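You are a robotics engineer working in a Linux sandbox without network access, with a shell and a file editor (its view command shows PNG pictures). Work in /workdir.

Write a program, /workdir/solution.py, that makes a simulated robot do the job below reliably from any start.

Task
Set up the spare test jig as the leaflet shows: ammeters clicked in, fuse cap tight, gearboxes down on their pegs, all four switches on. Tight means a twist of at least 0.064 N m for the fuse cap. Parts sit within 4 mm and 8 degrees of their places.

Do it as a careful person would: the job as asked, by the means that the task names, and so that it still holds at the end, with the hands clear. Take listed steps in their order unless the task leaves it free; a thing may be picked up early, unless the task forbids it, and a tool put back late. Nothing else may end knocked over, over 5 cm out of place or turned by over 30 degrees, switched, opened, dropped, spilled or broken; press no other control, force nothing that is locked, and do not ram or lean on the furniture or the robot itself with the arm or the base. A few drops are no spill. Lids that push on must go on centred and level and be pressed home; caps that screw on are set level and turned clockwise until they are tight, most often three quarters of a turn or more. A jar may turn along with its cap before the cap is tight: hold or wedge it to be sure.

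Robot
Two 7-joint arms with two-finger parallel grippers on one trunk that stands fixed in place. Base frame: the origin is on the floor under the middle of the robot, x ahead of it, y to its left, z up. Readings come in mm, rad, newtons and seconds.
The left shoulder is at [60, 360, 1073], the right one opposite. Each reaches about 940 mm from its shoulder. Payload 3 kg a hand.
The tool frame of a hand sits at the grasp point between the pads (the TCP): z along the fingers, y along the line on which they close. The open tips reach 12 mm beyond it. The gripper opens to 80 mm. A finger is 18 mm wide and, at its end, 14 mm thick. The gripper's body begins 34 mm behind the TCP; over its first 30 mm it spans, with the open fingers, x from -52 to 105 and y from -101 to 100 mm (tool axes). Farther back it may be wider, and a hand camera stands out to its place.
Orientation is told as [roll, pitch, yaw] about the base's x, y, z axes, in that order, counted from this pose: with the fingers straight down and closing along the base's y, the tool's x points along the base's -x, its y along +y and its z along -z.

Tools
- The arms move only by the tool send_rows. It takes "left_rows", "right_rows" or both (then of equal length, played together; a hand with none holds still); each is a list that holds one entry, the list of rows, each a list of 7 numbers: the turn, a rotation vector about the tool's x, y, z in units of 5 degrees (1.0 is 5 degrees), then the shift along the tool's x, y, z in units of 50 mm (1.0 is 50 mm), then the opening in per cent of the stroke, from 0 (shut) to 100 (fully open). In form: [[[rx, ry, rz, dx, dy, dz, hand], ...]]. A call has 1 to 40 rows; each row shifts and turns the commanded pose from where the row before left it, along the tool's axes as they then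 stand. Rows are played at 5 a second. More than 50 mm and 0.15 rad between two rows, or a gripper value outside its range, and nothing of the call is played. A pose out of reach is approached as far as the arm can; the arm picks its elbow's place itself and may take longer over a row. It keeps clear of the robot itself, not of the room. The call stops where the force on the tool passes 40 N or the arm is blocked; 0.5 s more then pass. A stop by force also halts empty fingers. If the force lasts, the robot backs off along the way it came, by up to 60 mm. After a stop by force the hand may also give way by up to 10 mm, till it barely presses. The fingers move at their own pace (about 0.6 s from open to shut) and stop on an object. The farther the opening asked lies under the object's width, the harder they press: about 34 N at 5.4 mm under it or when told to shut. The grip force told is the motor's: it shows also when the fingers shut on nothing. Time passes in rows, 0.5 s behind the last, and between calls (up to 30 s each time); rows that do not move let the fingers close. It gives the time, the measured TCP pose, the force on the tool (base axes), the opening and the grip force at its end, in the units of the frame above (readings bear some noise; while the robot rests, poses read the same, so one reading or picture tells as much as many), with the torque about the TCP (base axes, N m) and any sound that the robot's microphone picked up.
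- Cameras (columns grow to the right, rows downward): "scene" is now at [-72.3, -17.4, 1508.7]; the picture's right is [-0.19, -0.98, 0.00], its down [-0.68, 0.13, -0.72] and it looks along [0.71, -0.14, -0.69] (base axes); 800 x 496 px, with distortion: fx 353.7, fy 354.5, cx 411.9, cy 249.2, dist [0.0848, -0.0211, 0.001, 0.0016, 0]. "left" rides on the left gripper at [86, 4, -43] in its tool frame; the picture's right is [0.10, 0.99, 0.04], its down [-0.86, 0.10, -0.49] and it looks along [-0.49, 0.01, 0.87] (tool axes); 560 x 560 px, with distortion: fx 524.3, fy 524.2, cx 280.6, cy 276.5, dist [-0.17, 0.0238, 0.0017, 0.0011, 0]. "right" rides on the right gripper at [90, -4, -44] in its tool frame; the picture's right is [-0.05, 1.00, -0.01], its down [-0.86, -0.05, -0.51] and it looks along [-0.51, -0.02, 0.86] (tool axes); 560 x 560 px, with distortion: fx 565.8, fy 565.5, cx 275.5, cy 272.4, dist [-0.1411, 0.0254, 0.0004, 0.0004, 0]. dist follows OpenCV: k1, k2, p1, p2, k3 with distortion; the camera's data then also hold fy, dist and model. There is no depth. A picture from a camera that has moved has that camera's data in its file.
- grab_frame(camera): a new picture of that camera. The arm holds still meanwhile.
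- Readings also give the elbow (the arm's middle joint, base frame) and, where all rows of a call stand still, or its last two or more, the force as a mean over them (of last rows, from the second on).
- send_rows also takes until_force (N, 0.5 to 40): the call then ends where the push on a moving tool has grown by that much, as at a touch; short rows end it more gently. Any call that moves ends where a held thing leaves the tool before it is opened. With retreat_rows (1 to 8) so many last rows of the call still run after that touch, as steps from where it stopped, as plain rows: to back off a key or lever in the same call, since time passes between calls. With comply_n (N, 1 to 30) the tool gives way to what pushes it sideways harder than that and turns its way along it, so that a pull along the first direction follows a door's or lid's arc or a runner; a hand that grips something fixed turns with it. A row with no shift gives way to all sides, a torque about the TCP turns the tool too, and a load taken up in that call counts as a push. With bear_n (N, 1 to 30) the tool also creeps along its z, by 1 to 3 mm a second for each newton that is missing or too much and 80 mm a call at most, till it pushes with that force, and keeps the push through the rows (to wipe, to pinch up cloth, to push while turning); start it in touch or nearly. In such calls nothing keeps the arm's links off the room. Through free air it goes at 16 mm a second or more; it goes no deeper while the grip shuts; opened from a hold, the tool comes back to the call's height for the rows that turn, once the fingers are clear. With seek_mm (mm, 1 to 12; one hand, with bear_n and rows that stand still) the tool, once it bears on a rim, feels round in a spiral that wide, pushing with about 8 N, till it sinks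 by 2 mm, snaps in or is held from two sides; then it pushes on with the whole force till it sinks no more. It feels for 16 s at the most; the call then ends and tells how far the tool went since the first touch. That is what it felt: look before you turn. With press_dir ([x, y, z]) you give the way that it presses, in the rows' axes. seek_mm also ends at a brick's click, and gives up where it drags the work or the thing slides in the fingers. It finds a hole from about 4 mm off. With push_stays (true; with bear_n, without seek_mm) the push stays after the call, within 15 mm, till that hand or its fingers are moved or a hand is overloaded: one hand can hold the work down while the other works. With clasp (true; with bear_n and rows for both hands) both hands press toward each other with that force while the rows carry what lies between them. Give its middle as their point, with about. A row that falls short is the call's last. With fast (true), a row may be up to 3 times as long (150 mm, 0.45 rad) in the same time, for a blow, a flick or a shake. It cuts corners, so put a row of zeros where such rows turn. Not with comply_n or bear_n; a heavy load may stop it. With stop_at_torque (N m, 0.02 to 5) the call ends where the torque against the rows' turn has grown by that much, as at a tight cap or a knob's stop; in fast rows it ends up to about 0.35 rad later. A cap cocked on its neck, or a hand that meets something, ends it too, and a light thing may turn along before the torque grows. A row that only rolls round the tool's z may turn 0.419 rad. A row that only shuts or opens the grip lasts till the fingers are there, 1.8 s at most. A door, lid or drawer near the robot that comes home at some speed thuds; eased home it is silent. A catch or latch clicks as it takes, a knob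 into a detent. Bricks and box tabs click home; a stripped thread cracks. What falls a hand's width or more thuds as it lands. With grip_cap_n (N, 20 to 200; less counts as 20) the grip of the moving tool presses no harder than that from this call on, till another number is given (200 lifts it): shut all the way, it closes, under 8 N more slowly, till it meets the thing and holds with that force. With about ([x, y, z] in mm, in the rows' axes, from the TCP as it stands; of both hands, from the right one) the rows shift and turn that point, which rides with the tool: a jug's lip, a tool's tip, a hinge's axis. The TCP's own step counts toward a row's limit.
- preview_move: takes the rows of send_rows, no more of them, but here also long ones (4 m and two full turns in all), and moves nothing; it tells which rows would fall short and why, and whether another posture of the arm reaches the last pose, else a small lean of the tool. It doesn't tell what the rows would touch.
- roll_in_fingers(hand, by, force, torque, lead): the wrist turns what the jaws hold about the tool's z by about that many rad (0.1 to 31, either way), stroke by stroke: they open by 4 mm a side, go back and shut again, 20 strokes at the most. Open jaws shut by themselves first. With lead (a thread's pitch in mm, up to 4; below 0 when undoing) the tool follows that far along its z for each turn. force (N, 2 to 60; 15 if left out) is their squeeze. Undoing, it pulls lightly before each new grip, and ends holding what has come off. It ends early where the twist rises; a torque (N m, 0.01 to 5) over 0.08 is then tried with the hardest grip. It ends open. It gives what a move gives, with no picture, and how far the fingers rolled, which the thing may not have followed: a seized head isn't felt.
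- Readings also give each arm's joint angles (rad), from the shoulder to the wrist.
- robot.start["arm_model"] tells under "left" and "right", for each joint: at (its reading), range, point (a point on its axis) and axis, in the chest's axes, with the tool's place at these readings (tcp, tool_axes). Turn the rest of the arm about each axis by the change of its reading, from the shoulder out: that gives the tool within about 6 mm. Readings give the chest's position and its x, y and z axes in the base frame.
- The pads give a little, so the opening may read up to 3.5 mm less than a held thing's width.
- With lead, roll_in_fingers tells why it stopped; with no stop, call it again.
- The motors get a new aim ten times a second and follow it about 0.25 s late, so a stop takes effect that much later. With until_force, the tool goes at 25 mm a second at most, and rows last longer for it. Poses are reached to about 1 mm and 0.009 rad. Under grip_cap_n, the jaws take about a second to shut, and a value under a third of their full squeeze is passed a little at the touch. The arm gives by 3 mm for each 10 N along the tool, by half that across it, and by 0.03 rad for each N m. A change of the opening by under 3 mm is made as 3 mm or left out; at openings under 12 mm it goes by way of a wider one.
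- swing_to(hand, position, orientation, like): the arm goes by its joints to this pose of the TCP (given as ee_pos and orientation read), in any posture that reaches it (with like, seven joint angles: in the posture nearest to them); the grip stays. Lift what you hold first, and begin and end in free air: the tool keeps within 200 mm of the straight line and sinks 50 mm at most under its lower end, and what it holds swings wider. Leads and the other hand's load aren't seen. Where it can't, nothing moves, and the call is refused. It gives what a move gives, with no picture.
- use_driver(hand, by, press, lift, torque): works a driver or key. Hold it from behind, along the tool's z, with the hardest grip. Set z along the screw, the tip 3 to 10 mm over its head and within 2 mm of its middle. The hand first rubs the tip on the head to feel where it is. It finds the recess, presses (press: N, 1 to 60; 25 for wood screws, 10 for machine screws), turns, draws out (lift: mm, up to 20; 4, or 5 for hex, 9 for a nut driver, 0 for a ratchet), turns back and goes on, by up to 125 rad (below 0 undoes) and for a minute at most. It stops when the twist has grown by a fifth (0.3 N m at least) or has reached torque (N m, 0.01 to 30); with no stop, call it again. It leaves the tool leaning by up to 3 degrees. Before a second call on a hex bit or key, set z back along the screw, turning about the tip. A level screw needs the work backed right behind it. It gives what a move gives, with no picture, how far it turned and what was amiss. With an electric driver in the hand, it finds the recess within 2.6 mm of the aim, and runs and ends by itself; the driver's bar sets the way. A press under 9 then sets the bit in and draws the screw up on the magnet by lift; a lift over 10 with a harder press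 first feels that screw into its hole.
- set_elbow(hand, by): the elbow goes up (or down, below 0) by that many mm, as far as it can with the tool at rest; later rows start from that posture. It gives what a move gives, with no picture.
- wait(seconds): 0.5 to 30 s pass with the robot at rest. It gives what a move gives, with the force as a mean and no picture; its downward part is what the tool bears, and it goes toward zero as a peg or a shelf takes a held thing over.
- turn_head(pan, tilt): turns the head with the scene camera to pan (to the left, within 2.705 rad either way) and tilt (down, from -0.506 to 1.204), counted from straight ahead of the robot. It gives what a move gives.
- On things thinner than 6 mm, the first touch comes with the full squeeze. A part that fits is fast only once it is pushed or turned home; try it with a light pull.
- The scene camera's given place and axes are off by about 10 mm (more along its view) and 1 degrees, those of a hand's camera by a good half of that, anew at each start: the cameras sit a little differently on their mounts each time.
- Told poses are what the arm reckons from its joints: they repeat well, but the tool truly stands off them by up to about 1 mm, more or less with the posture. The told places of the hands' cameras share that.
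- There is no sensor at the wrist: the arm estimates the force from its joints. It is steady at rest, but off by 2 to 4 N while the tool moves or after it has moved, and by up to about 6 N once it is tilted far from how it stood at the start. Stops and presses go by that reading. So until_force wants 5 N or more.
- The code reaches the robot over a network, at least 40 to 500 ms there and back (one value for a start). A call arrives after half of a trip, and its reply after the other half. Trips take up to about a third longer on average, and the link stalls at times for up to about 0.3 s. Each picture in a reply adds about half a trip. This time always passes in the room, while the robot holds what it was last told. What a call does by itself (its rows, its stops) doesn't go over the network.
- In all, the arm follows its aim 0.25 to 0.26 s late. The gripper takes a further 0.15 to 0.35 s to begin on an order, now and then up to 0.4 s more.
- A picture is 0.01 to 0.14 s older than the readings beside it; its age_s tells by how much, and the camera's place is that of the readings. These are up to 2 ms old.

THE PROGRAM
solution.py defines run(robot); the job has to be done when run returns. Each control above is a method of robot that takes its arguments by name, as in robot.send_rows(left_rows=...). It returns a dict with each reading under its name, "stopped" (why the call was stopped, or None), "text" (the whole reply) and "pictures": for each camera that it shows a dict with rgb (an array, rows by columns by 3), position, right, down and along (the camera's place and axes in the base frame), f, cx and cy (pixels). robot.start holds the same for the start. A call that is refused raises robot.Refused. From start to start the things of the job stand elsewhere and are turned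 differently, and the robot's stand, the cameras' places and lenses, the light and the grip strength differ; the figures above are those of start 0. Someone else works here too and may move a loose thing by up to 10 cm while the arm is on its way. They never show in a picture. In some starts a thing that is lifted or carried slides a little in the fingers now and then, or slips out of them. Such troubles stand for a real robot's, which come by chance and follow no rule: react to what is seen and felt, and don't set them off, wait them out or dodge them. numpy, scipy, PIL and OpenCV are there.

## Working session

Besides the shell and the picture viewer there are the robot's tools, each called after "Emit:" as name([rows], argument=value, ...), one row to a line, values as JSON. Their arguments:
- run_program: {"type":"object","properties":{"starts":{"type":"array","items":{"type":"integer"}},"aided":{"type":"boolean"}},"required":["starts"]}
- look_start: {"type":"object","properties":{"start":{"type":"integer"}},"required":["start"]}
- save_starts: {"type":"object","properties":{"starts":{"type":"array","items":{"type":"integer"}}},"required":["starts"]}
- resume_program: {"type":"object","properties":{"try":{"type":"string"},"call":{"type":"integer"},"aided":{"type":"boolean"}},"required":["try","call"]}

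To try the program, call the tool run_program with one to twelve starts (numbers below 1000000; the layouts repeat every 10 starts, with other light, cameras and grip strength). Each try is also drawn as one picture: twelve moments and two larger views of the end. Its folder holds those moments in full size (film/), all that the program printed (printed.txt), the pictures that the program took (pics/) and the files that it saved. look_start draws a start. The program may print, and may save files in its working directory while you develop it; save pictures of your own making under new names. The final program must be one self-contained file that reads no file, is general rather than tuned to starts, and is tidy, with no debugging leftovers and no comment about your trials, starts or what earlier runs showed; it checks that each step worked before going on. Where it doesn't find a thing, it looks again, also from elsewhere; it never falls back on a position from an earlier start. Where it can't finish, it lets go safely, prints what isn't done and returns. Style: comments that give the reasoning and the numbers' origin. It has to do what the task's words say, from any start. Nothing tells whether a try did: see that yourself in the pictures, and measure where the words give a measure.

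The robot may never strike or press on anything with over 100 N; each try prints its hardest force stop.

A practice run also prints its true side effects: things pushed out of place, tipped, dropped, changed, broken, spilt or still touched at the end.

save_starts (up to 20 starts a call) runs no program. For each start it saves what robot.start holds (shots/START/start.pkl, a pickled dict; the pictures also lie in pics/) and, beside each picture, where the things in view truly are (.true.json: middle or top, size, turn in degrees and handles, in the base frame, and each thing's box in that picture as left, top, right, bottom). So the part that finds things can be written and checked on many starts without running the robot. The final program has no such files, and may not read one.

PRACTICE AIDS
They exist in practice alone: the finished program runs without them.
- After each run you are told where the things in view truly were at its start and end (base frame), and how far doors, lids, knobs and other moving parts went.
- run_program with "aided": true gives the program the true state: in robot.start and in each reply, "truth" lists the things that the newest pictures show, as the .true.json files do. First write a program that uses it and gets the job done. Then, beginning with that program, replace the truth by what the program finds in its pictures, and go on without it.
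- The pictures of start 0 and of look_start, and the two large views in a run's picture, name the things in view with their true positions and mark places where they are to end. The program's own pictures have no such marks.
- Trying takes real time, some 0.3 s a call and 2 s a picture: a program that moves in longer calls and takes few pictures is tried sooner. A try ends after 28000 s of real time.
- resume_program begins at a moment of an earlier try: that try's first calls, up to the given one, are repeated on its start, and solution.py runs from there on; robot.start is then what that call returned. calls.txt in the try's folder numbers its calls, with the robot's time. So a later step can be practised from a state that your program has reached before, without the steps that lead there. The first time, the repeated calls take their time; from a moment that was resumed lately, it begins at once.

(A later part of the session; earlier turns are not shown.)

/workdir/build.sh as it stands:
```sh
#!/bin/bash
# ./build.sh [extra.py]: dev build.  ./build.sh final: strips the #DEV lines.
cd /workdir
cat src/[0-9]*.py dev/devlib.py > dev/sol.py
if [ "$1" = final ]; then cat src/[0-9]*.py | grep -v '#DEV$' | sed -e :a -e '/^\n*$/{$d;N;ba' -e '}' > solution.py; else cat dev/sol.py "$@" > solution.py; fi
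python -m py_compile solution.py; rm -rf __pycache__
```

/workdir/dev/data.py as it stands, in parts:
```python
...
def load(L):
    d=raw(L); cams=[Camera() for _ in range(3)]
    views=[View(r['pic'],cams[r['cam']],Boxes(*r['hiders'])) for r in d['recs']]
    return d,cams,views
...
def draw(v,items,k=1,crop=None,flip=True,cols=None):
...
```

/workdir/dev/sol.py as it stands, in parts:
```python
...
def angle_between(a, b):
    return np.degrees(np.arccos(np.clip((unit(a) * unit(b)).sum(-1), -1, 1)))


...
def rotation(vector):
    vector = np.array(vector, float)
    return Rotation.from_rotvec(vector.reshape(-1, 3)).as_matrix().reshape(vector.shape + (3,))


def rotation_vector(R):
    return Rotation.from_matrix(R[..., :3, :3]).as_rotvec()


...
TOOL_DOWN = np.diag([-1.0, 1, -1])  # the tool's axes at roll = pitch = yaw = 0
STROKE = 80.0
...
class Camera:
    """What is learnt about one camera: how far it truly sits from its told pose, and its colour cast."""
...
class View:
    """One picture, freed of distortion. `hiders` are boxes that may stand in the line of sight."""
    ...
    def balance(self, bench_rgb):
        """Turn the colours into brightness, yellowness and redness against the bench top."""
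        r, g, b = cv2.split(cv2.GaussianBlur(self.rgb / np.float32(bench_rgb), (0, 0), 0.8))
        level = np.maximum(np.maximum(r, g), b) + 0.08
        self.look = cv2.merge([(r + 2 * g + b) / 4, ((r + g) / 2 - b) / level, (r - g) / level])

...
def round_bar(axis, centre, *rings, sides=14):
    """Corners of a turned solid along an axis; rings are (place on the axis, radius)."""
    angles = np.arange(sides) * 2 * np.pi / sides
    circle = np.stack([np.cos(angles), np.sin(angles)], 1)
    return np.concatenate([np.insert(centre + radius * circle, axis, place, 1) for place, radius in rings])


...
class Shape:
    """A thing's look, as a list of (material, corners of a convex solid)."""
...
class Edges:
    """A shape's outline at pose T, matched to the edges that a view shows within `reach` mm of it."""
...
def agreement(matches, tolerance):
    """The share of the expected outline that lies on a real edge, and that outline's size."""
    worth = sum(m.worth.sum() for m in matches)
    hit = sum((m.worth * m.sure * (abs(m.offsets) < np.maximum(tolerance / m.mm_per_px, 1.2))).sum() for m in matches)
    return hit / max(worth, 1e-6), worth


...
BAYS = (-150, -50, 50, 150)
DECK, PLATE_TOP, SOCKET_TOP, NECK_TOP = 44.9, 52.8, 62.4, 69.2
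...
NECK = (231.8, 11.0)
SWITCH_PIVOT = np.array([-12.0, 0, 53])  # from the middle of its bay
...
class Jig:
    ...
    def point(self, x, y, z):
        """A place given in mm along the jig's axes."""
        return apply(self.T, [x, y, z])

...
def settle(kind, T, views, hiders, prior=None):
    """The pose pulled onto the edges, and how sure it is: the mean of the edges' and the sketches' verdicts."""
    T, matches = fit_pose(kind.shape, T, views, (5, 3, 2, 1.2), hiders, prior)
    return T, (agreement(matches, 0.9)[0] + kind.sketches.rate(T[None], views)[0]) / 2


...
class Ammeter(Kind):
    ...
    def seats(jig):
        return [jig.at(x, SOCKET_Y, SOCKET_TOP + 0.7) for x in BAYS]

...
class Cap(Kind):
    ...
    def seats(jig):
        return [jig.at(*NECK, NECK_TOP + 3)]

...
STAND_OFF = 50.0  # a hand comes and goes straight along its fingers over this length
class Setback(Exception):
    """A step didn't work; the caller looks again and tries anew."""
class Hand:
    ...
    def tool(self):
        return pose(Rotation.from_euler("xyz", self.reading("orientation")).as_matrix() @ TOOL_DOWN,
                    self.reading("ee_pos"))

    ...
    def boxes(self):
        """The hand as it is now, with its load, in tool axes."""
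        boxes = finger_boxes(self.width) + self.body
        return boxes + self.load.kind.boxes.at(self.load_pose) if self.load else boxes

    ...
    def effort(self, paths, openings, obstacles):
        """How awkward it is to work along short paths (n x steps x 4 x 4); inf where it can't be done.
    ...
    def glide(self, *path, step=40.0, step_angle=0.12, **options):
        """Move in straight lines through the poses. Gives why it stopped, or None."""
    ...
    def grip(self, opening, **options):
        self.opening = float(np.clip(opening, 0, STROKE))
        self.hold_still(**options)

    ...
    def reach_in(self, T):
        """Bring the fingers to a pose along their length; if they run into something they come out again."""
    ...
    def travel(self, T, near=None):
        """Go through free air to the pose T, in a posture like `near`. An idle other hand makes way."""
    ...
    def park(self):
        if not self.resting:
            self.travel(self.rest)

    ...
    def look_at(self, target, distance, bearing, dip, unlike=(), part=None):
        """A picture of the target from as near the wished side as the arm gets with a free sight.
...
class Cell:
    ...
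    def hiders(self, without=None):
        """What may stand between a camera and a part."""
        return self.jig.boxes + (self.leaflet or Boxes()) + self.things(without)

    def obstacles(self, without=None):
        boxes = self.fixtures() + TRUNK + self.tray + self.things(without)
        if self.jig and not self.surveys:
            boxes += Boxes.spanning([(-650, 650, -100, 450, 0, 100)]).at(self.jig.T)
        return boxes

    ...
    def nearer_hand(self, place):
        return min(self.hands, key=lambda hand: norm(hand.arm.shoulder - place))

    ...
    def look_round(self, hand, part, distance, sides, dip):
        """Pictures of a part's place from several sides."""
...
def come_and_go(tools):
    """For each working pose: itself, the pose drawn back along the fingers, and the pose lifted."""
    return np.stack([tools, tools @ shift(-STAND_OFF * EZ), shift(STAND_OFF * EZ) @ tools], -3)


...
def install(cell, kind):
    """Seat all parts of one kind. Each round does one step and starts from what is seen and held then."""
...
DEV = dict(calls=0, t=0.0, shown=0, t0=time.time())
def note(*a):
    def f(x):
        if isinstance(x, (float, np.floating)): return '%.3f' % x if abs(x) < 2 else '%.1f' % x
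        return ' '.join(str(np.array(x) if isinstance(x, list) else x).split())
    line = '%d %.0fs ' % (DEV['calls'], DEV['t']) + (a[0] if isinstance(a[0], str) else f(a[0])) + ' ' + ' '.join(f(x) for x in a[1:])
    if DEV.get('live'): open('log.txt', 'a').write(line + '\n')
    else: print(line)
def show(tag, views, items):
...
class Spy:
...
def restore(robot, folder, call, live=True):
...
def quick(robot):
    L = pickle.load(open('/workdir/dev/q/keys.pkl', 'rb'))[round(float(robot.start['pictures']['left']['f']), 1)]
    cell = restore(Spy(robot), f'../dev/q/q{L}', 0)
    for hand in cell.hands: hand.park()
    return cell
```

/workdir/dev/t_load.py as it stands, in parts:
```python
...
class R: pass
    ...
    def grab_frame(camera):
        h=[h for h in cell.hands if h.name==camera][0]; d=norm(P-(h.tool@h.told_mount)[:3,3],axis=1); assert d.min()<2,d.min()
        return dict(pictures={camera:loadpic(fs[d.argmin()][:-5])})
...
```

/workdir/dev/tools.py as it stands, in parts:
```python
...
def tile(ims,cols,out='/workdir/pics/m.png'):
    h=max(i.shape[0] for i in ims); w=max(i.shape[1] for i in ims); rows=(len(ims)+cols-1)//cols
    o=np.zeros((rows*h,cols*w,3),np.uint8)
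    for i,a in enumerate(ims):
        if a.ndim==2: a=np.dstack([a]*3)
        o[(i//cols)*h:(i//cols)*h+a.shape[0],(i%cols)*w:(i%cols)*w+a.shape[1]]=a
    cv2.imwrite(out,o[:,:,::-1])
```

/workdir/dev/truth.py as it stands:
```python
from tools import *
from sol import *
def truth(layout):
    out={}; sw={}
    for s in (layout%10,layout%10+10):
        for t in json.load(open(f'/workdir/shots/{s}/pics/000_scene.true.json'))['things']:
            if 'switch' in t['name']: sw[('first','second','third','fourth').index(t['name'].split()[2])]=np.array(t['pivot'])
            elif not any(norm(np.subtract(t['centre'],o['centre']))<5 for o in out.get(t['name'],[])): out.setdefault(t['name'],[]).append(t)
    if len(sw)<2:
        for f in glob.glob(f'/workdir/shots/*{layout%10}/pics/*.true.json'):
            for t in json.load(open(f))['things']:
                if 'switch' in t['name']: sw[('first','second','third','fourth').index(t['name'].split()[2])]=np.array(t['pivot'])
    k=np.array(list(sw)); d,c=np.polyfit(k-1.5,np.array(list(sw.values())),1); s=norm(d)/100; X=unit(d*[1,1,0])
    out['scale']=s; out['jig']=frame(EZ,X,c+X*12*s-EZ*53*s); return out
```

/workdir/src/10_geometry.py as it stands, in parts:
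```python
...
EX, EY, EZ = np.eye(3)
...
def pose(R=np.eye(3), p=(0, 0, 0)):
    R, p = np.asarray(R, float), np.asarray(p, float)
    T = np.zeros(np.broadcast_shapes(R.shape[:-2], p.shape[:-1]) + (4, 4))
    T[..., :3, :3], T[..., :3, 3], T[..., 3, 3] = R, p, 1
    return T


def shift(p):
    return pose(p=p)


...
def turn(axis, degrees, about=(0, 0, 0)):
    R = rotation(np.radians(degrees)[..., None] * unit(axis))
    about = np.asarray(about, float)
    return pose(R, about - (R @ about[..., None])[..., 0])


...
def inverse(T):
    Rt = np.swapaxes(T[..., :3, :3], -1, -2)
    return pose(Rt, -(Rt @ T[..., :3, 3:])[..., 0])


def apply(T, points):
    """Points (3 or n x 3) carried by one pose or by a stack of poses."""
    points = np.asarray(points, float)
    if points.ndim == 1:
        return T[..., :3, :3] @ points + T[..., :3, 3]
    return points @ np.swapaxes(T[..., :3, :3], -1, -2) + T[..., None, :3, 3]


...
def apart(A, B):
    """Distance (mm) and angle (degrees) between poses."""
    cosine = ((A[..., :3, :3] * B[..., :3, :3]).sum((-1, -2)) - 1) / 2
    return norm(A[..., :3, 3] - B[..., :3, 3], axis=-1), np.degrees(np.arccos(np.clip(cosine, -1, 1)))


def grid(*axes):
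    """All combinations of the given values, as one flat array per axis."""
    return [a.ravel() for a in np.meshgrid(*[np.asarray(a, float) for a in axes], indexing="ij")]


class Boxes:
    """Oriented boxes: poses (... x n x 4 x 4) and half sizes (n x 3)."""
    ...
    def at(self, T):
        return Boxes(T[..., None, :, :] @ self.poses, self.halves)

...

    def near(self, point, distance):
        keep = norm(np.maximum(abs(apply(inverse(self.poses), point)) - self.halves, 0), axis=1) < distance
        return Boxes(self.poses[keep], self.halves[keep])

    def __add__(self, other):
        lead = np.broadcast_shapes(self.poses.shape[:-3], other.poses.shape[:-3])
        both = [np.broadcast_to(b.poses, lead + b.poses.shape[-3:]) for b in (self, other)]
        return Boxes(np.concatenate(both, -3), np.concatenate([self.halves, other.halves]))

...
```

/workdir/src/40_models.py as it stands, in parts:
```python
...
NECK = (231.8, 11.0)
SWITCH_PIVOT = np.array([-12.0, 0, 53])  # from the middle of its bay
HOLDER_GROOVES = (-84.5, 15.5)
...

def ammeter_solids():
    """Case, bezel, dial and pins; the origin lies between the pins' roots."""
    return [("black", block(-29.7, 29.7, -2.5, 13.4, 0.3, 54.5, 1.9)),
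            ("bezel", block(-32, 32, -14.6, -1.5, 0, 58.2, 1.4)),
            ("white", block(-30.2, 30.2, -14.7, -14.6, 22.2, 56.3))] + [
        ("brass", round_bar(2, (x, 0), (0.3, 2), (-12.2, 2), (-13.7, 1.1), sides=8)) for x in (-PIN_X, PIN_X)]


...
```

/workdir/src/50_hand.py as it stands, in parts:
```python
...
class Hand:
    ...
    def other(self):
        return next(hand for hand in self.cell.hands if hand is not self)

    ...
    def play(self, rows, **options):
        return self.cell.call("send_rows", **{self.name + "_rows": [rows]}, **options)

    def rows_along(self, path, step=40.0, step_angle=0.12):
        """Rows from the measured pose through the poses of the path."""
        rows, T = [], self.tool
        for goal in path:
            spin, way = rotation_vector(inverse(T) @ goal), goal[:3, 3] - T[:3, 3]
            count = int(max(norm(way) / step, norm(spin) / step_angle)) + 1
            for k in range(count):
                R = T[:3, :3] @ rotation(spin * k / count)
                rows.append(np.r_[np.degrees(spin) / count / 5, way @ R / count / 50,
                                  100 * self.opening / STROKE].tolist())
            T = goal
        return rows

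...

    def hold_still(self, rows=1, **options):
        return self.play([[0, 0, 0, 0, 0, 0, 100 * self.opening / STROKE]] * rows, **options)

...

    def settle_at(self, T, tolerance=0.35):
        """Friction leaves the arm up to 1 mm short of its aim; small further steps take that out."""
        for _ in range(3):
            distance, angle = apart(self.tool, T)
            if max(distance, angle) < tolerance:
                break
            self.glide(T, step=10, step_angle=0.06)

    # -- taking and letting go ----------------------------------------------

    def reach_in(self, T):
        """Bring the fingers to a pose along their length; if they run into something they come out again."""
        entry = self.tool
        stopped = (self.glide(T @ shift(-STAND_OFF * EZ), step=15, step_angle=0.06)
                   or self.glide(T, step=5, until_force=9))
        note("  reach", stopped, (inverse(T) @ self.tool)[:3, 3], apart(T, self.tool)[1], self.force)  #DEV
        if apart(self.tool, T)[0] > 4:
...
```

```bash
cd /workdir
cat > src/85_finishing.py <<'E'

# ---------------------------------------------------------------------------
# Screwing the cap tight, and the switches.
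# ---------------------------------------------------------------------------

def easiest(cell, paths, opening, obstacles, extra_costs=0):
    """The hand and the path (of n x steps x 4 x 4) that take the least effort: hand, number and posture."""
    efforts = {hand: hand.effort(paths, opening, obstacles) for hand in cell.hands}
    hand = min(cell.hands, key=lambda hand: (efforts[hand][0] + extra_costs).min())
    k = (efforts[hand][0] + extra_costs).argmin()
    if not np.isfinite(efforts[hand][0][k]):
        raise Setback("no hand has room there")
    note("  easiest", hand.name, efforts[hand][0][k], paths[k, 0, :3, 2])  #DEV
    return hand, k, efforts[hand][1][k]


def tighten(cell):
    """Turn the cap clockwise, stroke by stroke, till it stands firm.

    The last bay's post leaves the palm only a part of a turn, and a little more if the hand leans.
    The wrist's torque reading scatters by about 0.07 N m, as much as the twist asked for. So the
    strokes stop at 0.22 N m, and only three short ones in a row count as tight. Under the light
    grip the pads slip at about 0.4 N m, which spares the thread.
    """
    cap = next(part for part in cell.parts if part.kind is cell.cap)
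    hub, knob = cell.jig.at(*NECK, NECK_TOP + 11), 20.7 * cell.jig.scale
    starts, leans, strokes = grid(np.arange(0, 360, 5), np.arange(-30, 31, 5), (30, 45, 60, 75))
    tools = hub @ turn(EZ, starts) @ turn(EY, leans) @ pose(TOOL_DOWN) @ shift(-5 * EZ)
    arcs = turn(EZ, -strokes[:, None] * np.linspace(0, 1, 6), hub[:3, 3]) @ tools[:, None]
    hand, k, posture = easiest(cell, np.concatenate([come_and_go(tools), arcs[:, 1:]], 1), knob + 11,
                               cell.obstacles(cap), abs(leans) / 8 + 600 / strokes)
    hand.grip(knob + 11)
    hand.travel(tools[k] @ shift(-STAND_OFF * EZ), posture)
    hand.reach_in(tools[k])
    firm = total = 0
    while firm < 3 and total < 5 * 360:
        hand.grip(0, grip_cap_n=24)
        gripped, before = abs(hand.width - knob) < 4, hand.tool
        stopped = gripped and hand.glide(*arcs[k, 1:], stop_at_torque=0.22)
        turned = apart(hand.tool, before)[1]
        firm = firm + 1 if stopped and turned < 25 else 0
        total += max(turned, 15)
        note("  stroke", hand.width, turned, bool(stopped), hand.force)  #DEV
        hand.grip(knob + 11, grip_cap_n=200)
        hand.glide(*arcs[k, int(5 * turned / strokes[k])::-1], step_angle=0.14)
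        if not gripped:
            break
    hand.glide(tools[k] @ shift(-STAND_OFF * EZ), step=12)
    note("TIGHT", firm, total)  #DEV
    if firm < 3:
        raise Setback("the fuse cap didn't come tight")


def switch_on(cell, bay, force):
    """Push a switch's lever to the back with the shut tips' leading edge. Gives whether it went to its stop."""
    scale = cell.jig.scale
    spot = cell.jig.at(*SWITCH_PIVOT + [BAYS[bay], 0, 16])  # on the upright lever, 5 under its tip
    yaws, leans, rolls = grid(np.arange(-30, 31, 10), np.arange(15, 66, 5), (0, 180))
    tools = spot @ turn(EZ, yaws) @ turn(EX, leans) @ shift([0, -9, 11.5]) @ turn(EZ, rolls + 90) @ pose(TOOL_DOWN)
    back = spot[:3, 1]
    paths = np.concatenate([come_and_go(shift(-18 * back) @ tools), (shift(6 * back) @ tools)[:, None]], 1)
    hand, k, posture = easiest(cell, paths, 0, cell.obstacles().without(spot[:3, 3]), abs(yaws) / 6 + abs(leans - 35) / 15)
    hand.grip(0)
    hand.travel(paths[k, 1], posture)
    hand.reach_in(paths[k, 0])
    # The arm gives by up to 3 mm for 10 N, so it aims that far beyond the lever's stop.
    hand.glide(shift((4 * scale + 0.3 * force) * back) @ tools[k], step=2, until_force=force)
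    got_to = (hand.tool - tools[k])[:3, 3] @ back
    note("SWITCH", bay, force, got_to, hand.force @ spot[:3, :3])  #DEV
    hand.glide(paths[k, 0], paths[k, 1], step=12)
    return got_to > -1
E
python - <<'E'
p='/workdir/src/10_geometry.py'; s=open(p).read()
a=s.index("    def near(self, point, distance):"); b=s.index("    def __add__")
s=s[:a]+'''    def distances(self, point):
        return norm(np.maximum(abs(apply(inverse(self.poses), point)) - self.halves, 0), axis=1)

    def near(self, point, distance):
        keep = self.distances(point) < distance
        return Boxes(self.poses[keep], self.halves[keep])

    def without(self, point):
        """All boxes but those that hold the point."""
        keep = self.distances(point) > 0
        return Boxes(self.poses[keep], self.halves[keep])

'''+s[b:]
open(p,'w').write(s)
E
cat > dev/e11.py <<'E'
def run(robot):
    cell = quick(robot); install(cell, cell.cap); tighten(cell)
    cap = [p for p in cell.parts if p.kind is cell.cap][0]
    vs = cell.look_round(cell.hands[1], cap, 200, (-35, 35), 30); T, sure = settle(cap.kind, cap.T, vs, cell.hiders(cap)); note('CAP', sure, (inverse(cap.T) @ T)[:3, 3]); show('cap', vs, [(cap.kind.shape, T)])
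    recs = []
    for bay in range(4):
        spot = cell.jig.at(*SWITCH_PIVOT + [BAYS[bay], 0, 10])[:3, 3]; hand = cell.nearer_hand(spot)
        for state in (0, 1):
            for b, dip in ((-70 * hand.arm.side, 30), (-40 * hand.arm.side, 60)):
                v = hand.look_at(spot, 190, cell.jig.bearing + b, dip)
                if v: v.look = None; recs.append((bay, state, dict(v.__dict__, camera=(v.camera.correction, v.camera.bench_rgb), hiders=(v.hiders.poses, v.hiders.halves))))
            if not state:
                for force in (8, 16, 24, 32):
                    if switch_on(cell, bay, force): break
    pickle.dump(recs, open('sw.pkl', 'wb'))
    for hand in cell.hands: hand.park()
E
./build.sh dev/e11.py
```

```text
(no output)
```

Emit:
run_program(starts=[5], aided=true)

```text
start 5: the program ran to its end; ended at 500 s after 263 calls; force stops 0; side effects: none; picture: runs/024_start5/film.png
truly, at the start (base frame, mm): yellow gearbox middle [694.0, 229.0, 784.0], turned 8.0 degrees; yellow gearbox middle [640.0, 66.0, 784.0], turned 29.0 degrees; yellow gearbox middle [888.0, -63.0, 784.0], turned 115.0 degrees; yellow gearbox middle [844.0, 248.0, 784.0], turned 56.0 degrees; plug-in ammeter middle [832.0, -568.0, 764.0], turned -120.0 degrees; plug-in ammeter middle [762.0, -717.0, 764.0], turned 148.0 degrees; plug-in ammeter middle [655.0, -681.0, 768.0], turned 90.0 degrees; fuse cap middle [501.0, -585.0, 757.0], turned 7.0 degrees; spare jig first switch middle [620.0, -52.0, 807.0], turned to -0.0 degrees (shut 0.0, open 32.0); spare jig fourth switch middle [559.0, -324.0, 807.0], turned to -0.0 degrees (shut 0.0, open 32.0); spare jig second switch middle [600.0, -142.0, 807.0], turned to -0.0 degrees (shut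 0.0, open 32.0); spare jig third switch middle [579.0, -233.0, 807.0], turned to -0.0 degrees (shut 0.0, open 32.0); gearbox holder middle [810.0, 106.0, 755.0], turned -97.0 degrees
truly, at the end (base frame, mm): yellow gearbox middle [694.0, 229.0, 784.0], turned 8.0 degrees; yellow gearbox middle [640.0, 66.0, 784.0], turned 29.0 degrees; yellow gearbox middle [888.0, -63.0, 784.0], turned 115.0 degrees; yellow gearbox middle [844.0, 248.0, 784.0], turned 56.0 degrees; plug-in ammeter middle [832.0, -568.0, 764.0], turned -120.0 degrees; plug-in ammeter middle [762.0, -717.0, 764.0], turned 148.0 degrees; plug-in ammeter middle [814.0, -664.0, 764.0], turned 172.0 degrees; plug-in ammeter middle [655.0, -681.0, 768.0], turned 90.0 degrees; fuse cap middle [552.0, -412.0, 811.0], turned -137.0 degrees; spare jig fourth switch middle [565.0, -325.0, 807.0], turned to 32.0 degrees (shut 0.0, open 32.0)
truly, parts that move: spare jig first switch turns from 0 (shut) to 32 (open) degrees: -0 at the start, -0 to 32 on the way, 32 at the end; spare jig fourth switch turns from 0 (shut) to 32 (open) degrees: -0 at the start, -0 to 32 on the way, 32 at the end; spare jig second switch turns from 0 (shut) to 32 (open) degrees: -0 at the start, -0 to 32 on the way, 32 at the end; spare jig third switch turns from 0 (shut) to 32 (open) degrees: -0 at the start, -0 to 32 on the way, 32 at the end
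```

```bash
cd /workdir; cat > dev/l.sh <<'E'
#!/bin/bash
# l.sh RUN [from] [to] [width]: log lines between two calls
awk -v a=${2:-0} -v b=${3:-99999} '$1>=a && $1<=b' /workdir/runs/$1*/log.txt | sed 's/; the commanded pose[^[]*//; s/the force on the tool changed by as much as was asked/FORCE/; s/stopped in row/row/; s/ (\(left\|right\) hand)//; s/send_rows //' | grep -v CHECKPOINT | cut -c1-${4:-200}
E
chmod +x dev/l.sh; dev/l.sh 024
```

```text
6 17s   review fuse cap [395. -2. 9.] 1.035 0.835
6 17s PICK fuse cap [395. -2. 10.] right 7.0 4.1 [[-1. -0. 0. ] [ 0. -0.98 -0.17] [ 0. 6.49 8.35]] 19.2 29.2
9 21s   last look 0.995 39.9 0.191
11 25s   reach None [ 0.27 -0.11 0.77] 0.220 [1.1 1.2 1.1]
13 27s   shut 17.8 19.2 34.6 [1.6 0.5 0.6]
14 29s options [5.51] inf
14 29s SEAT fuse cap 0 right [ 0.22 0.96 -0.17]
22 47s   load 2 0.796 0.869
27 54s     > ['until_force'] row 8: FORCE
27 54s   lowered [-0.59 -0.41 6.4 ] [ 3. -1. -1.3]
28 61s     > ['bear_n' 'seek_mm' 'press_dir'] row 2: it sank and bears again, or is held from two sides[-1.9, -1.8, -4.2]
29 62s     > ['until_force'] row 2: FORCE
29 62s   lowered [0.88 1.74 2.11] [ 2.5 -0.6 -1.6]
31 62s   load 1 0.702 0.725
31 62s   in [0.46 2.24 2.42] 3.3
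35 65s   SEATED 0.828 [0.55 2.66 1.42] 3.3
35 65s   easiest right 7.3 [-0.02 0.17 -0.98]
40 78s   reach None [-0.87 0.37 1.23] 0.426 [-0.5 -0.2 1.6]
45 83s     > ['stop_at_torque'] row 3: the torque grew by the amount asked
45 83s   stroke 18.2 9.9 True [0.6 0.8 1. ]
49 90s   stroke 18.2 59.7 False [-6.1 -2.7 0.5]
53 98s   stroke 18.2 60.0 False [-8.5 0.2 5.4]
57 108s   stroke 18.5 59.7 False [-12.2 -0.9 2. ]
61 118s   stroke 18.2 59.8 False [-17.6 -3.5 6.7]
65 128s   stroke 18.2 60.7 False [-17.9 1.9 2.1]
69 137s   stroke 18.2 59.9 False [-25.2 -4.5 9.5]
73 147s   stroke 18.2 59.8 False [-20.4 5.2 1.5]
77 156s   stroke 18.2 60.4 False [-27.5 -3.5 7.2]
81 166s   stroke 18.2 60.3 False [-27.2 -4.2 5.4]
85 176s   stroke 18.2 60.1 False [-26.1 -2.4 8.5]
89 187s   stroke 18.2 60.3 False [-26.6 -1.4 5.1]
93 196s   stroke 18.2 60.2 False [-29.1 2.6 8.3]
97 205s     > ['stop_at_torque'] row 3: the torque grew by the amount asked
97 205s   stroke 18.2 12.1 True [-3.4 2.4 4.1]
101 212s   stroke 18.2 60.2 False [-4.2 0.9 0.1]
105 221s     > ['stop_at_torque'] row 10: the torque grew by the amount asked
105 221s   stroke 18.2 58.6 True [0. 1.3 0.9]
109 229s   stroke 18.2 60.3 False [-5.4 -1.9 -0.6]
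113 238s     > ['stop_at_torque'] row 8: the torque grew by the amount asked
113 238s   stroke 18.2 38.5 True [-0.1 1.4 0.8]
117 246s   stroke 18.2 60.3 False [-4.7 0.4 0.4]
121 256s   stroke 18.2 59.7 False [-7.6 0.5 2.9]
125 265s   stroke 18.2 59.5 False [-9.1 0.3 2.7]
129 274s     > ['stop_at_torque'] row 7: the torque grew by the amount asked
129 274s   stroke 18.2 38.7 True [1.2 1.3 0.8]
133 282s   stroke 18.2 60.0 False [-6.3 -0.4 -0.4]
137 290s   stroke 18.2 59.4 False [-8. -3.1 -0.4]
141 298s     > ['stop_at_torque'] row 4: the torque grew by the amount asked
141 298s   stroke 17.8 17.8 True [0.8 0.5 0.8]
145 306s   stroke 18.2 59.7 False [-7.2 -1.6 0. ]
149 314s   stroke 18.2 59.4 False [-5.4 2.3 1. ]
153 323s     > ['stop_at_torque'] row 8: the torque grew by the amount asked
153 323s   stroke 18.2 43.5 True [-1.7 0.9 1.8]
157 329s     > ['stop_at_torque'] row 4: the torque grew by the amount asked
157 329s   stroke 17.8 11.9 True [-0.7 -0.1 2. ]
161 334s     > ['stop_at_torque'] row 3: the torque grew by the amount asked
161 334s   stroke 17.8 14.3 True [0.5 0.5 1.3]
165 339s     > ['stop_at_torque'] row 3: the torque grew by the amount asked
165 339s   stroke 18.2 12.0 True [-0.3 1.5 1.2]
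168 343s TIGHT 3 1531.7
174 353s CAP 0.814 [ 0.85 0.94 -0.51]
174 353s   easiest right 2.8 [ 0.49 -0.11 -0.87]
181 367s   reach None [0.71 0.2 0.42] 0.045 [-0.6 2.7 0. ]
185 372s     > ['until_force'] row 9: FORCE
185 372s SWITCH 0 8 -8.0 [-2.17 -1.31 -0.7 ]
186 374s   easiest right 2.8 [ 0.49 -0.11 -0.87]
190 379s   reach None [ 0.02 -0.01 0.71] 0.212 [-1.1 2. -1. ]
193 384s     > ['until_force'] row 14: FORCE
193 384s SWITCH 0 16 0.562 [-1.84 -0.93 1.2 ]
202 398s   easiest left 3.1 [ 0.49 -0.11 -0.87]
208 409s   reach None [-0.37 0.41 -0.21] 0.450 [-0.6 1.4 -1.3]
209 412s     > ['until_force'] row 9: FORCE
209 412s SWITCH 1 8 -7.5 [-2.9 -1.68 1.1 ]
210 414s   easiest left 3.1 [ 0.49 -0.11 -0.87]
214 419s   reach None [ 0.62 -0.25 0.25] 0.117 [ 1.4 -0.5 -1.2]
218 425s     > ['until_force'] row 13: FORCE
218 425s SWITCH 1 16 0.730 [-3.02 -1.6 0.4 ]
230 442s   easiest right 2.4 [ 0.25 -0.06 -0.97]
238 457s   reach None [-0.01 0.43 0.02] 0.288 [0.1 0.5 1.1]
239 460s     > ['until_force'] row 13: FORCE
239 460s SWITCH 2 8 0.555 [-1.53 -0.04 1.2 ]
248 474s   easiest right 2.8 [ 0.25 -0.06 -0.97]
253 484s   reach None [-0.49 -0.89 0.41] 0.250 [-0.8 1.5 0.5]
257 490s     > ['until_force'] row 13: FORCE
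257 490s SWITCH 3 8 0.831 [-1.05 -1.26 0.8 ]
```

```bash
cd /workdir; ls runs/024_start5/*.pkl; cat > dev/e12.py <<'E'
def run(robot):
    cell = restore(Spy(robot), '024_start5', 14); DEV['calls'] = 35
    hand = cell.hands[1]; cap = hand.load; hand.load = None; cap.T = cell.cap.seats(cell.jig)[0]; cap.seat = 0; hand.opening = hand.width
    hub = cell.jig.at(*NECK, NECK_TOP + 11)
    old = cell.call
    def call(control, **k):
        out = old(control, **k)
        note(control[:4], [x for x in k if 'rows' not in x], (inverse(hub) @ hand.tool @ shift(5 * EZ))[:3, 3], 'lean', angle_between(hand.tool[:3, 2], -EZ), hand.tool[2, 1], 'w', hand.width, 'F', hand.force @ hub[:3, :3], 'y', hand.tool[:3, 1] @ hub[:3, :3])
        if k.get('grip_cap_n') == 200:
            o = cell.robot.grab_frame(camera=hand.name); t = [x for x in o.get('truth', []) if 'cap' in str(x)][0]; note('TRUTH', t['centre'], t['yaw'], t['foot_top_z'], t['tilt'])
        if DEV['calls'] > 75: raise Setback()
        return out
    cell.call = call
    with suppress(Setback): tighten(cell)
E
./build.sh dev/e12.py
```

```text
runs/024_start5/cp14.pkl
runs/024_start5/cp2.pkl
runs/024_start5/start.pkl
runs/024_start5/sw.pkl
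```

Emit:
resume_program(try="024_start5", call=35, aided=true)

```text
start 5: the program ran to its end; ended at 140 s after 42 calls; force stops 0; side effects: the hand isn't clear of rj fuse; picture: runs/025_start5/film.png
truly, at the start (base frame, mm): yellow gearbox middle [694.0, 229.0, 784.0], turned 8.0 degrees; yellow gearbox middle [640.0, 66.0, 784.0], turned 29.0 degrees; yellow gearbox middle [888.0, -63.0, 784.0], turned 115.0 degrees; yellow gearbox middle [844.0, 248.0, 784.0], turned 56.0 degrees; plug-in ammeter middle [832.0, -568.0, 764.0], turned -120.0 degrees; plug-in ammeter middle [762.0, -717.0, 764.0], turned 148.0 degrees; plug-in ammeter middle [655.0, -681.0, 768.0], turned 90.0 degrees; fuse cap middle [501.0, -585.0, 757.0], turned 7.0 degrees; spare jig first switch middle [620.0, -52.0, 807.0], turned to -0.0 degrees (shut 0.0, open 32.0); spare jig fourth switch middle [559.0, -324.0, 807.0], turned to -0.0 degrees (shut 0.0, open 32.0); spare jig second switch middle [600.0, -142.0, 807.0], turned to -0.0 degrees (shut 0.0, open 32.0); spare jig third switch middle [579.0, -233.0, 807.0], turned to -0.0 degrees (shut 0.0, open 32.0); gearbox holder middle [810.0, 106.0, 755.0], turned -97.0 degrees
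truly, at the end (base frame, mm): yellow gearbox middle [694.0, 229.0, 784.0], turned 8.0 degrees; yellow gearbox middle [640.0, 66.0, 784.0], turned 29.0 degrees; yellow gearbox middle [844.0, 248.0, 784.0], turned 56.0 degrees; plug-in ammeter middle [762.0, -717.0, 764.0], turned 148.0 degrees; plug-in ammeter middle [814.0, -664.0, 764.0], turned 172.0 degrees; plug-in ammeter middle [655.0, -681.0, 768.0], turned 90.0 degrees; fuse cap middle [552.0, -412.0, 812.0], turned -97.0 degrees; spare jig fourth switch middle [559.0, -324.0, 807.0], turned to -0.0 degrees (shut 0.0, open 32.0); spare jig third switch middle [579.0, -233.0, 807.0], turned to -0.0 degrees (shut 0.0, open 32.0); meter holder middle [685.0, -606.0, 762.0], turned -97.0 degrees
truly, parts that move: spare jig first switch turns from 0 (shut) to 32 (open) degrees: -0 at the start, -0 to -0 on the way, -0 at the end; spare jig fourth switch turns from 0 (shut) to 32 (open) degrees: -0 at the start, -0 to -0 on the way, -0 at the end; spare jig second switch turns from 0 (shut) to 32 (open) degrees: -0 at the start, -0 to -0 on the way, -0 at the end; spare jig third switch turns from 0 (shut) to 32 (open) degrees: -0 at the start, -0 to -0 on the way, -0 at the end
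```

```bash
cd /workdir; dev/l.sh 025
```

```text
35 0s   easiest right 7.3 [-0.02 0.17 -0.98]
36 70s send [] [53.46 -0.61 8.98] lean 80.9 -0.004 w 30.7 F [-0.95 2.86 -0.4 ] y [-0. 1. -0.]
37 73s swin ['hand' 'position' 'orientation' 'like'] [121.05 -56.32 153.07] lean 19.9 0.323 w 30.7 F [0.02 1.75 0.8 ] y [-0.92 -0.23 0.32]
38 75s swin ['hand' 'position' 'orientation' 'like'] [ 7.93 3. 49.34] lean 9.9 0.003 w 30.7 F [ 0.31 -0.03 2.1 ] y [ 0.34 -0.94 0. ]
39 76s send [] [ 8.12 3.03 49.44] lean 10.0 0.004 w 30.7 F [ 0.31 -0.03 2. ] y [ 0.34 -0.94 0. ]
40 79s send ['until_force'] [ 0.14 0.25 -0.96] lean 9.9 -0.004 w 30.7 F [-0.79 0.33 1.7 ] y [ 0.35 -0.94 -0. ]
40 79s   reach None [ 0.37 -0.17 0.91] 0.398 [0.5 0.7 1.7]
41 80s send [] [-0.21 -1.05 0.65] lean 10.2 -0.005 w 30.7 F [-1.4 -0.62 1.3 ] y [ 0.34 -0.94 -0. ]
42 81s send [] [ 0.05 0.71 -0.66] lean 9.8 0.003 w 30.7 F [-1.64 -0.47 1.6 ] y [ 0.34 -0.94 0. ]
43 81s send [] [ 0.15 0.65 -0.26] lean 9.9 0.000 w 30.7 F [-1.12 -0.05 1.9 ] y [ 0.34 -0.94 0. ]
44 83s send ['grip_cap_n'] [ 0.4 -1.05 0.05] lean 10.3 0.002 w 18.2 F [-0.76 -2.53 1.1 ] y [ 0.34 -0.94 0. ]
45 86s send ['stop_at_torque'] [ 0.46 -0.52 -0.16] lean 9.8 -0.002 w 18.2 F [ 1.27 -4.74 0.6 ] y [-0.64 -0.77 -0. ]
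45 86s   stroke 18.2 59.6 False [-4.9 -0.2 0.6]
46 87s send ['grip_cap_n'] [ 0.45 -0.53 -0.06] lean 9.9 0.000 w 30.0 F [-2.01 0.27 0.7 ] y [-0.64 -0.77 0. ]
47 87s TRUTH [ 552. -412. 813.] -161.0 [796. 831.] 0
48 90s send [] [-0.78 1.61 0.44] lean 9.9 -0.009 w 30.0 F [0.21 0.87 0.4 ] y [ 0.34 -0.94 -0.01]
49 91s send ['grip_cap_n'] [ 0.28 -0.86 0.34] lean 10.0 0.000 w 18.2 F [ 3.09 -7.81 3. ] y [ 0.34 -0.94 0. ]
50 94s send ['stop_at_torque'] [ 0.36 -0.13 0.14] lean 10.0 0.000 w 18.2 F [ 2.74 -7.17 2.3 ] y [-0.64 -0.77 0. ]
50 94s   stroke 18.2 59.9 False [-7.6 -1.1 2.3]
51 96s send ['grip_cap_n'] [ 0.37 -0.23 0.14] lean 10.0 0.003 w 30.0 F [-1.55 0.98 0.2 ] y [-0.64 -0.77 0. ]
52 96s TRUTH [ 552. -412. 813.] 141.0 [796. 830.] 0
53 98s send [] [-1.53 3.18 -0.26] lean 9.7 -0.009 w 30.0 F [-0.2 -0.46 0.3 ] y [ 0.35 -0.94 -0.01]
54 100s send ['grip_cap_n'] [-0.05 -1.15 -0.76] lean 9.8 0.002 w 18.2 F [ 3. -9.68 2.8 ] y [ 0.34 -0.94 0. ]
55 103s send ['stop_at_torque'] [ 0.14 -0.17 -0.95] lean 10.2 0.002 w 18.2 F [ 2.86 -8.17 1.2 ] y [-0.64 -0.76 0. ]
55 103s   stroke 18.2 60.2 False [-8.6 -1. 1.2]
56 104s send ['grip_cap_n'] [ 0.14 -0.17 -0.95] lean 10.2 0.002 w 30.0 F [-0.44 1.03 1.3 ] y [-0.64 -0.76 0. ]
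57 104s TRUTH [ 552. -412. 813.] 81.0 [795. 830.] 0
58 108s send [] [-1.91 4.43 1.54] lean 9.7 -0.009 w 30.0 F [-0.5 -0.52 1.6 ] y [ 0.35 -0.94 -0.01]
59 110s send ['grip_cap_n'] [ 0.01 -0.94 0.64] lean 9.8 0.003 w 18.2 F [ 3.14 -11.7 4. ] y [ 0.34 -0.94 0. ]
60 112s send ['stop_at_torque'] [0.11 0.02 0.44] lean 10.0 0.002 w 18.2 F [ 4.45 -13.86 5.1 ] y [-0.64 -0.77 0. ]
60 112s   stroke 18.2 59.9 False [-14.5 -1.3 5.1]
61 114s send ['grip_cap_n'] [ 0.15 -0.18 0.44] lean 10.0 0.002 w 30.0 F [ 0.14 -0.17 1. ] y [-0.64 -0.77 0. ]
62 114s TRUTH [ 552. -412. 813.] 22.0 [795. 830.] 0
63 117s send [] [-0.87 4.67 0.24] lean 10.1 -0.010 w 30.4 F [-1.04 -0.85 1.3 ] y [ 0.34 -0.94 -0.01]
64 119s send ['grip_cap_n'] [ 0.95 -0.72 -0.15] lean 10.2 0.002 w 18.2 F [ 5.01 -15.89 4.5 ] y [ 0.34 -0.94 0. ]
65 121s     > ['stop_at_torque'] row 5: the torque grew by the amount asked
65 121s send ['stop_at_torque'] [ 0.9 -0.77 -0.16] lean 10.0 -0.002 w 18.2 F [-1.33 -0.91 1.5 ] y [-0.05 -1. -0. ]
65 121s   stroke 18.2 22.6 True [-0.6 1.5 1.5]
66 122s send ['grip_cap_n'] [ 0.88 -0.67 -0.16] lean 10.0 -0.002 w 30.0 F [-1.31 -0.09 1.5 ] y [-0.05 -1. -0. ]
67 122s TRUTH [ 552. -412. 813.] 29.0 [795. 830.] 0
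68 124s send [] [-0.01 0.01 0.14] lean 9.9 -0.002 w 30.0 F [-0.3 -0.48 0.9 ] y [ 0.34 -0.94 -0. ]
69 125s send ['grip_cap_n'] [ 0.11 -1.01 -0.16] lean 10.0 0.002 w 18.2 F [-0.15 -3.42 1.7 ] y [ 0.34 -0.94 0. ]
70 129s send ['stop_at_torque'] [ 0.19 -0.29 -0.36] lean 9.8 0.002 w 18.2 F [-1.2 -5.6 2.5] y [-0.64 -0.77 0. ]
70 129s   stroke 18.2 59.5 False [-5.2 2.4 2.5]
71 130s send ['grip_cap_n'] [ 0.18 -0.29 -0.36] lean 9.9 0.003 w 30.0 F [-2.02 -0.15 1.2 ] y [-0.64 -0.77 0. ]
72 130s TRUTH [ 552. -412. 812.] -34.0 [795. 830.] 0
73 133s send [] [-0.42 1.89 0.04] lean 9.7 -0.007 w 30.0 F [-0.79 0.33 0.2 ] y [ 0.34 -0.94 -0.01]
74 135s send ['grip_cap_n'] [ 0.27 -0.77 -0.16] lean 9.9 0.002 w 18.2 F [ 0.97 -7.98 4.8 ] y [ 0.34 -0.94 0. ]
75 138s send ['stop_at_torque'] [ 0.39 0.09 -0.35] lean 10.1 0.002 w 18.2 F [ 1.04 -8.27 0. ] y [-0.64 -0.77 0. ]
75 138s   stroke 18.2 59.8 False [-8.3 0.8 0. ]
76 139s send ['grip_cap_n'] [ 0.4 0.1 -0.35] lean 10.2 -0.000 w 30.0 F [ 0.35 0.28 -0.2 ] y [-0.64 -0.77 -0. ]
77 139s TRUTH [ 552. -412. 812.] -97.0 [795. 830.] 0
```

```bash
cd /workdir
cd dev; cat > t_sw.py <<'E'
from data import *
class R: pass
r=R(); r.start={}
cell=restore(r,'024_start5',14,live=False)
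recs=pickle.load(open('../runs/024_start5/sw.pkl','rb'))
def mk(d):
    v=View.__new__(View); v.__dict__.update(d); c=Camera(); c.correction,c.bench_rgb=d['camera']; v.camera=c; v.hiders=Boxes(*d['hiders']); v.balance(c.bench_rgb); return v
lever=Shape([("steel",round_bar(2,(0,0),(4,1.9),(19,2.6),(21,1.5),sides=8))],cell.jig.scale,1.0)
ims=[]
for bay,state,d in recs:
    v=mk(d); P=cell.jig.at(*SWITCH_PIVOT+[BAYS[bay],0,0]); Ts=[P@turn(EX,16),P@turn(EX,-16)]
    print(bay,state,[np.round(agreement([Edges(lever,T,v,1.5,cell.jig.boxes.without(P[:3,3]))],1.0),2) for T in Ts])
    ims.append(draw(v,[(lever,Ts[state])],2,(apply(P,[0,0,8]),100)))
tile(ims,4)
E
python t_sw.py
```

```text
0 1 [array([ 0.37, 17.01]), array([ 0.85, 17.01])]
0 1 [array([ 0.4 , 16.45]), array([ 0.34, 17.01])]
1 0 [array([ 0.83, 17.01]), array([ 0.41, 17.01])]
1 0 [array([ 0.68, 16.45]), array([ 0.23, 17.01])]
1 1 [array([ 0.21, 17.01]), array([ 0.73, 17.01])]
1 1 [array([ 0.13, 16.25]), array([ 0.61, 17.32])]
2 0 [array([ 0.84, 17.01]), array([ 0.41, 17.01])]
2 0 [array([ 0.72, 16.45]), array([ 0.21, 17.01])]
2 1 [array([ 0.27, 17.01]), array([ 0.83, 17.01])]
2 1 [array([ 0.59, 16.45]), array([ 0.75, 17.01])]
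3 0 [array([ 0.83, 17.01]), array([ 0.36, 17.01])]
3 0 [array([ 0.97, 16.45]), array([ 0.3 , 17.01])]
3 1 [array([ 0.25, 17.01]), array([ 0.9 , 17.01])]
3 1 [array([ 0.56, 16.45]), array([ 0.85, 17.01])]
```

View /workdir/pics/m.png

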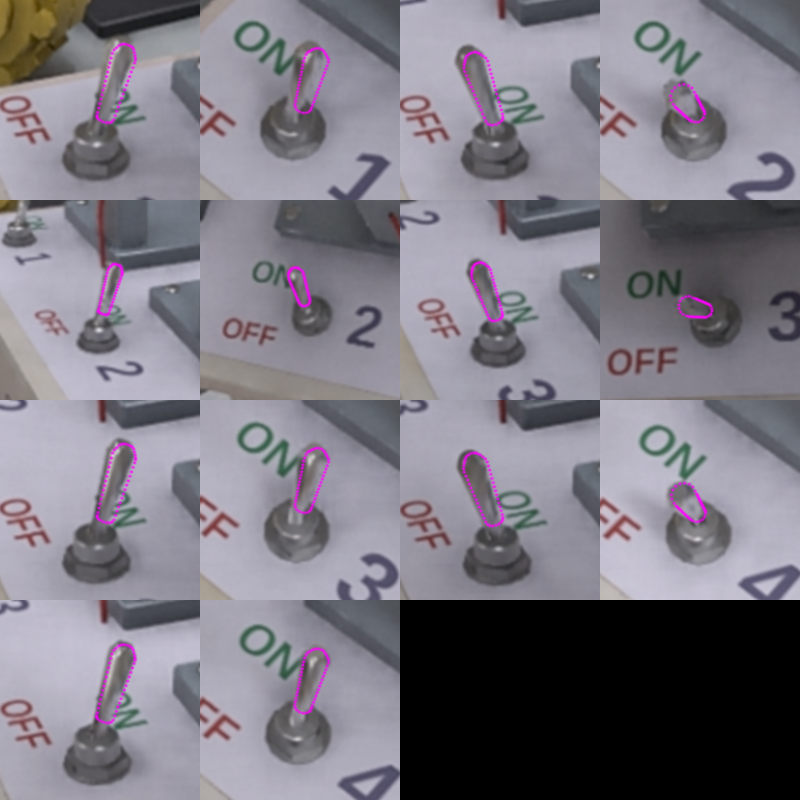

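```bash
cd /workdir; grep -h WIDTH runs/01*/log.txt | cut -c1-150; python - <<'E'
p='/workdir/src/50_hand.py'; s=open(p).read()
a=s.index("    def rows_along("); b=s.index("    def hold_still(")
s=s[:a]+'''    def glide(self, *path, start=None, step=40.0, step_angle=0.12, **options):
        """Move in straight lines through the poses. Gives why it stopped, or None.

        Rows count from the pose last commanded. That is taken to be the measured one, which takes
        out the arm's errors as it goes; where the hand is held off its aim, `start` tells it.
        """
        rows, T = [], self.tool if start is None else start
        for goal in path:
            spin, way = rotation_vector(inverse(T) @ goal), goal[:3, 3] - T[:3, 3]
            count = int(max(norm(way) / step, norm(spin) / step_angle)) + 1
            for k in range(count):
                R = T[:3, :3] @ rotation(spin * k / count)
                rows.append(np.r_[np.degrees(spin) / count / 5, way @ R / count / 50,
                                  100 * self.opening / STROKE].tolist())
            T = goal
        for first in range(0, len(rows), 40):
            stopped = self.play(rows[first:first + 40], **options)["stopped"]
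            if stopped:
                return stopped
        return None

'''+s[b:]
a=s.index("    def settle_at("); b=s.index("    # -- taking and letting go")
s=s[:a]+'''    def settle_at(self, T, tolerance=0.35):
        """Friction leaves the TCP, or the load's foot, up to 1 mm off; small further shifts take that out."""
        point = self.load_pose[:3, 3] if self.load else np.zeros(3)
        for share in (1, 0.7, 0.5):
            miss = apply(T, point) - apply(self.tool, point)
            if norm(miss) < tolerance:
                break
            self.glide(shift(share * miss) @ self.tool)

'''+s[b:]
open(p,'w').write(s)

p='/workdir/src/85_finishing.py'; s=open(p).read()
s=s.replace("total < 5 * 360","total < 7 * 360")
s=s.replace("hand.glide(*arcs[k, 1:], stop_at_torque=0.22)","hand.glide(*arcs[k, 1:], start=arcs[k, 0], stop_at_torque=0.22)")
s=s.replace('''        hand.glide(*arcs[k, int(5 * turned / strokes[k])::-1], step_angle=0.14)
        if not gripped:
            break
''','''        if not gripped:
            break
        hand.glide(*arcs[k, min(int(5 * turned / strokes[k]), 4)::-1], start=None if stopped else arcs[k, -1])
''')
a=s.index("def switch_on(")
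s=s[:a]+'''def push_lever(cell, pivot):
    """Push a switch's lever to the back with the shut tips' leading edge. Gives whether it went over."""
    spot = pivot @ shift(16 * cell.jig.scale * EZ)  # on the upright lever, 6 mm under its tip
    yaws, leans, rolls = grid(np.arange(-30, 31, 10), np.arange(15, 66, 5), (0, 180))
    tools = spot @ turn(EZ, yaws) @ turn(EX, leans) @ shift([0, -9, 11.5]) @ turn(EZ, rolls + 90) @ pose(TOOL_DOWN)
    back = spot[:3, 1]
    paths = np.concatenate([come_and_go(shift(-18 * back) @ tools), (shift(6 * back) @ tools)[:, None]], 1)
    hand, k, posture = easiest(cell, paths, 0, cell.obstacles().without(spot[:3, 3]), abs(yaws) / 6 + abs(leans - 35) / 15)
    hand.grip(0)
    hand.travel(paths[k, 1], posture)
    hand.reach_in(paths[k, 0])
    # The edge meets the lever 8 mm before the spot when it is off, and at the spot when it is on.
    # A switch takes up to about 25 N, and the arm gives by up to 0.3 mm for each of them.
    for force in (12, 20, 28, 34):
        hand.glide(shift((4 + 0.3 * force) * back) @ tools[k], step=2, until_force=force)
        over = (hand.tool - tools[k])[:3, 3] @ back > -2
        note("SWITCH", force, (hand.tool - tools[k])[:3, 3] @ back)  #DEV
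        if over:
            break
    hand.glide(paths[k, 0], paths[k, 1], step=12)
    return over


def lever_leans_back(cell, pivot):
    """How much better (-1 to 1) a side view fits the lever on than off; 0 if there is no such view."""
    spot = apply(pivot, 10 * EZ)
    hand = cell.nearer_hand(spot)
    hand.other.park()
    view = hand.look_at(spot, 190, cell.jig.bearing - 60 * hand.arm.side, 30)
    if not view:
        return 0
    lever, hiders = Shape(lever_solids(), cell.jig.scale, 1.0), cell.hiders().without(spot)
    on, off = (agreement([Edges(lever, pivot @ turn(EX, lean), view, 1.5, hiders)], 1.0)[0] for lean in (-16, 16))
    note("  lever", on, off)  #DEV
    show("lever", [view], [(lever, pivot @ turn(EX, -16))])  #DEV
    return on - off


def switch_on(cell):
    """Each switch counts as on once the finger has felt it go over and a picture doesn't gainsay that."""
    for number, x in enumerate(BAYS, 1):
        pivot = cell.jig.at(*SWITCH_PIVOT + x * EX)
        for _ in range(3):
            with suppress(Setback):
                if push_lever(cell, pivot) and lever_leans_back(cell, pivot) > -0.25:
                    break
        else:
            raise Setback(f"switch {number} didn't stay on")
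'''
open(p,'w').write(s)

p='/workdir/src/40_models.py'; s=open(p).read()
s=s.replace("SWITCH_PIVOT = np.array([-12.0, 0, 53])  # from the middle of its bay","SWITCH_PIVOT = np.array([-12.0, -0.4, 53])  # from the middle of its bay; the lever leans 16 degrees either way")
s=s.replace('''def ammeter_solids():''','''def lever_solids():
    """A switch's lever, upright on its pivot."""
    return [("steel", round_bar(2, (0, 0), (4, 1.9), (20, 2.9), (22.3, 1.5), sides=8))]


def ammeter_solids():''')
open(p,'w').write(s)
E
```

```text
82 135s WIDTH [1. 0. 0.] (0, -45, 35) [0. 0. 1.] 29.4 [ -2.74 -44.39 35.31] [ 0.45 -4.25 4.12] [1. 0. 0.]
96 158s WIDTH [1. 0. 0.] (0, -25, 22) [0. 0. 1.] 29.4 [ -2.72 -25.19 21.92] [ 2.25 -1.64 1.41] [1. 0. 0.]
113 183s WIDTH [1. 0. 0.] (0, 20, 10) [0. 0. 1.] 26.0 [-0.37 20.38 9.89] [0.21 0.2 2.97] [1. 0. 0.]
97 163s WIDTH [0. 0. 1.] (0, -48, 40) [0. 1. 0.] 0.000 [ -1.18 -65.18 41.79] [ -4.98 2.42 -18.19] [0. 0. 1.]
113 189s WIDTH [0. 0. 1.] (-8, -36, 41) [1. 0. 0.] 64.4 [ -7.6 -36. 39.45] [ 3.68 4.15 -0.42] [ 0. -0. -1.]
129 210s WIDTH [0. 0. 1.] (-8, -22, 41) [1. 0. 0.] 73.1 [ -8.25 -22.14 37.82] [ 0.94 6.33 -0.06] [ 0. -0. -1.]
146 237s WIDTH [0. 0. 1.] (13, -40, 41) [-1. 0. 0.] 61.6 [ 12.43 -39.96 39.39] [ 2.7 -3.92 -2.04] [0. 0. 1.]
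165 274s WIDTH [1. 0. 0.] (2, -23, 58) [ 0. 0. -1.] 39.9 [ 2.56 -22.38 57.15] [2.45 0.3 0.44] [-1. -0. 0.]
181 298s WIDTH [1. 0. 0.] (0, -15, 81) [ 0. 0. -1.] 27.2 [ -0.22 -14.94 81.13] [ 3.64 4.2 -0.25] [-1. -0. 0.]
```

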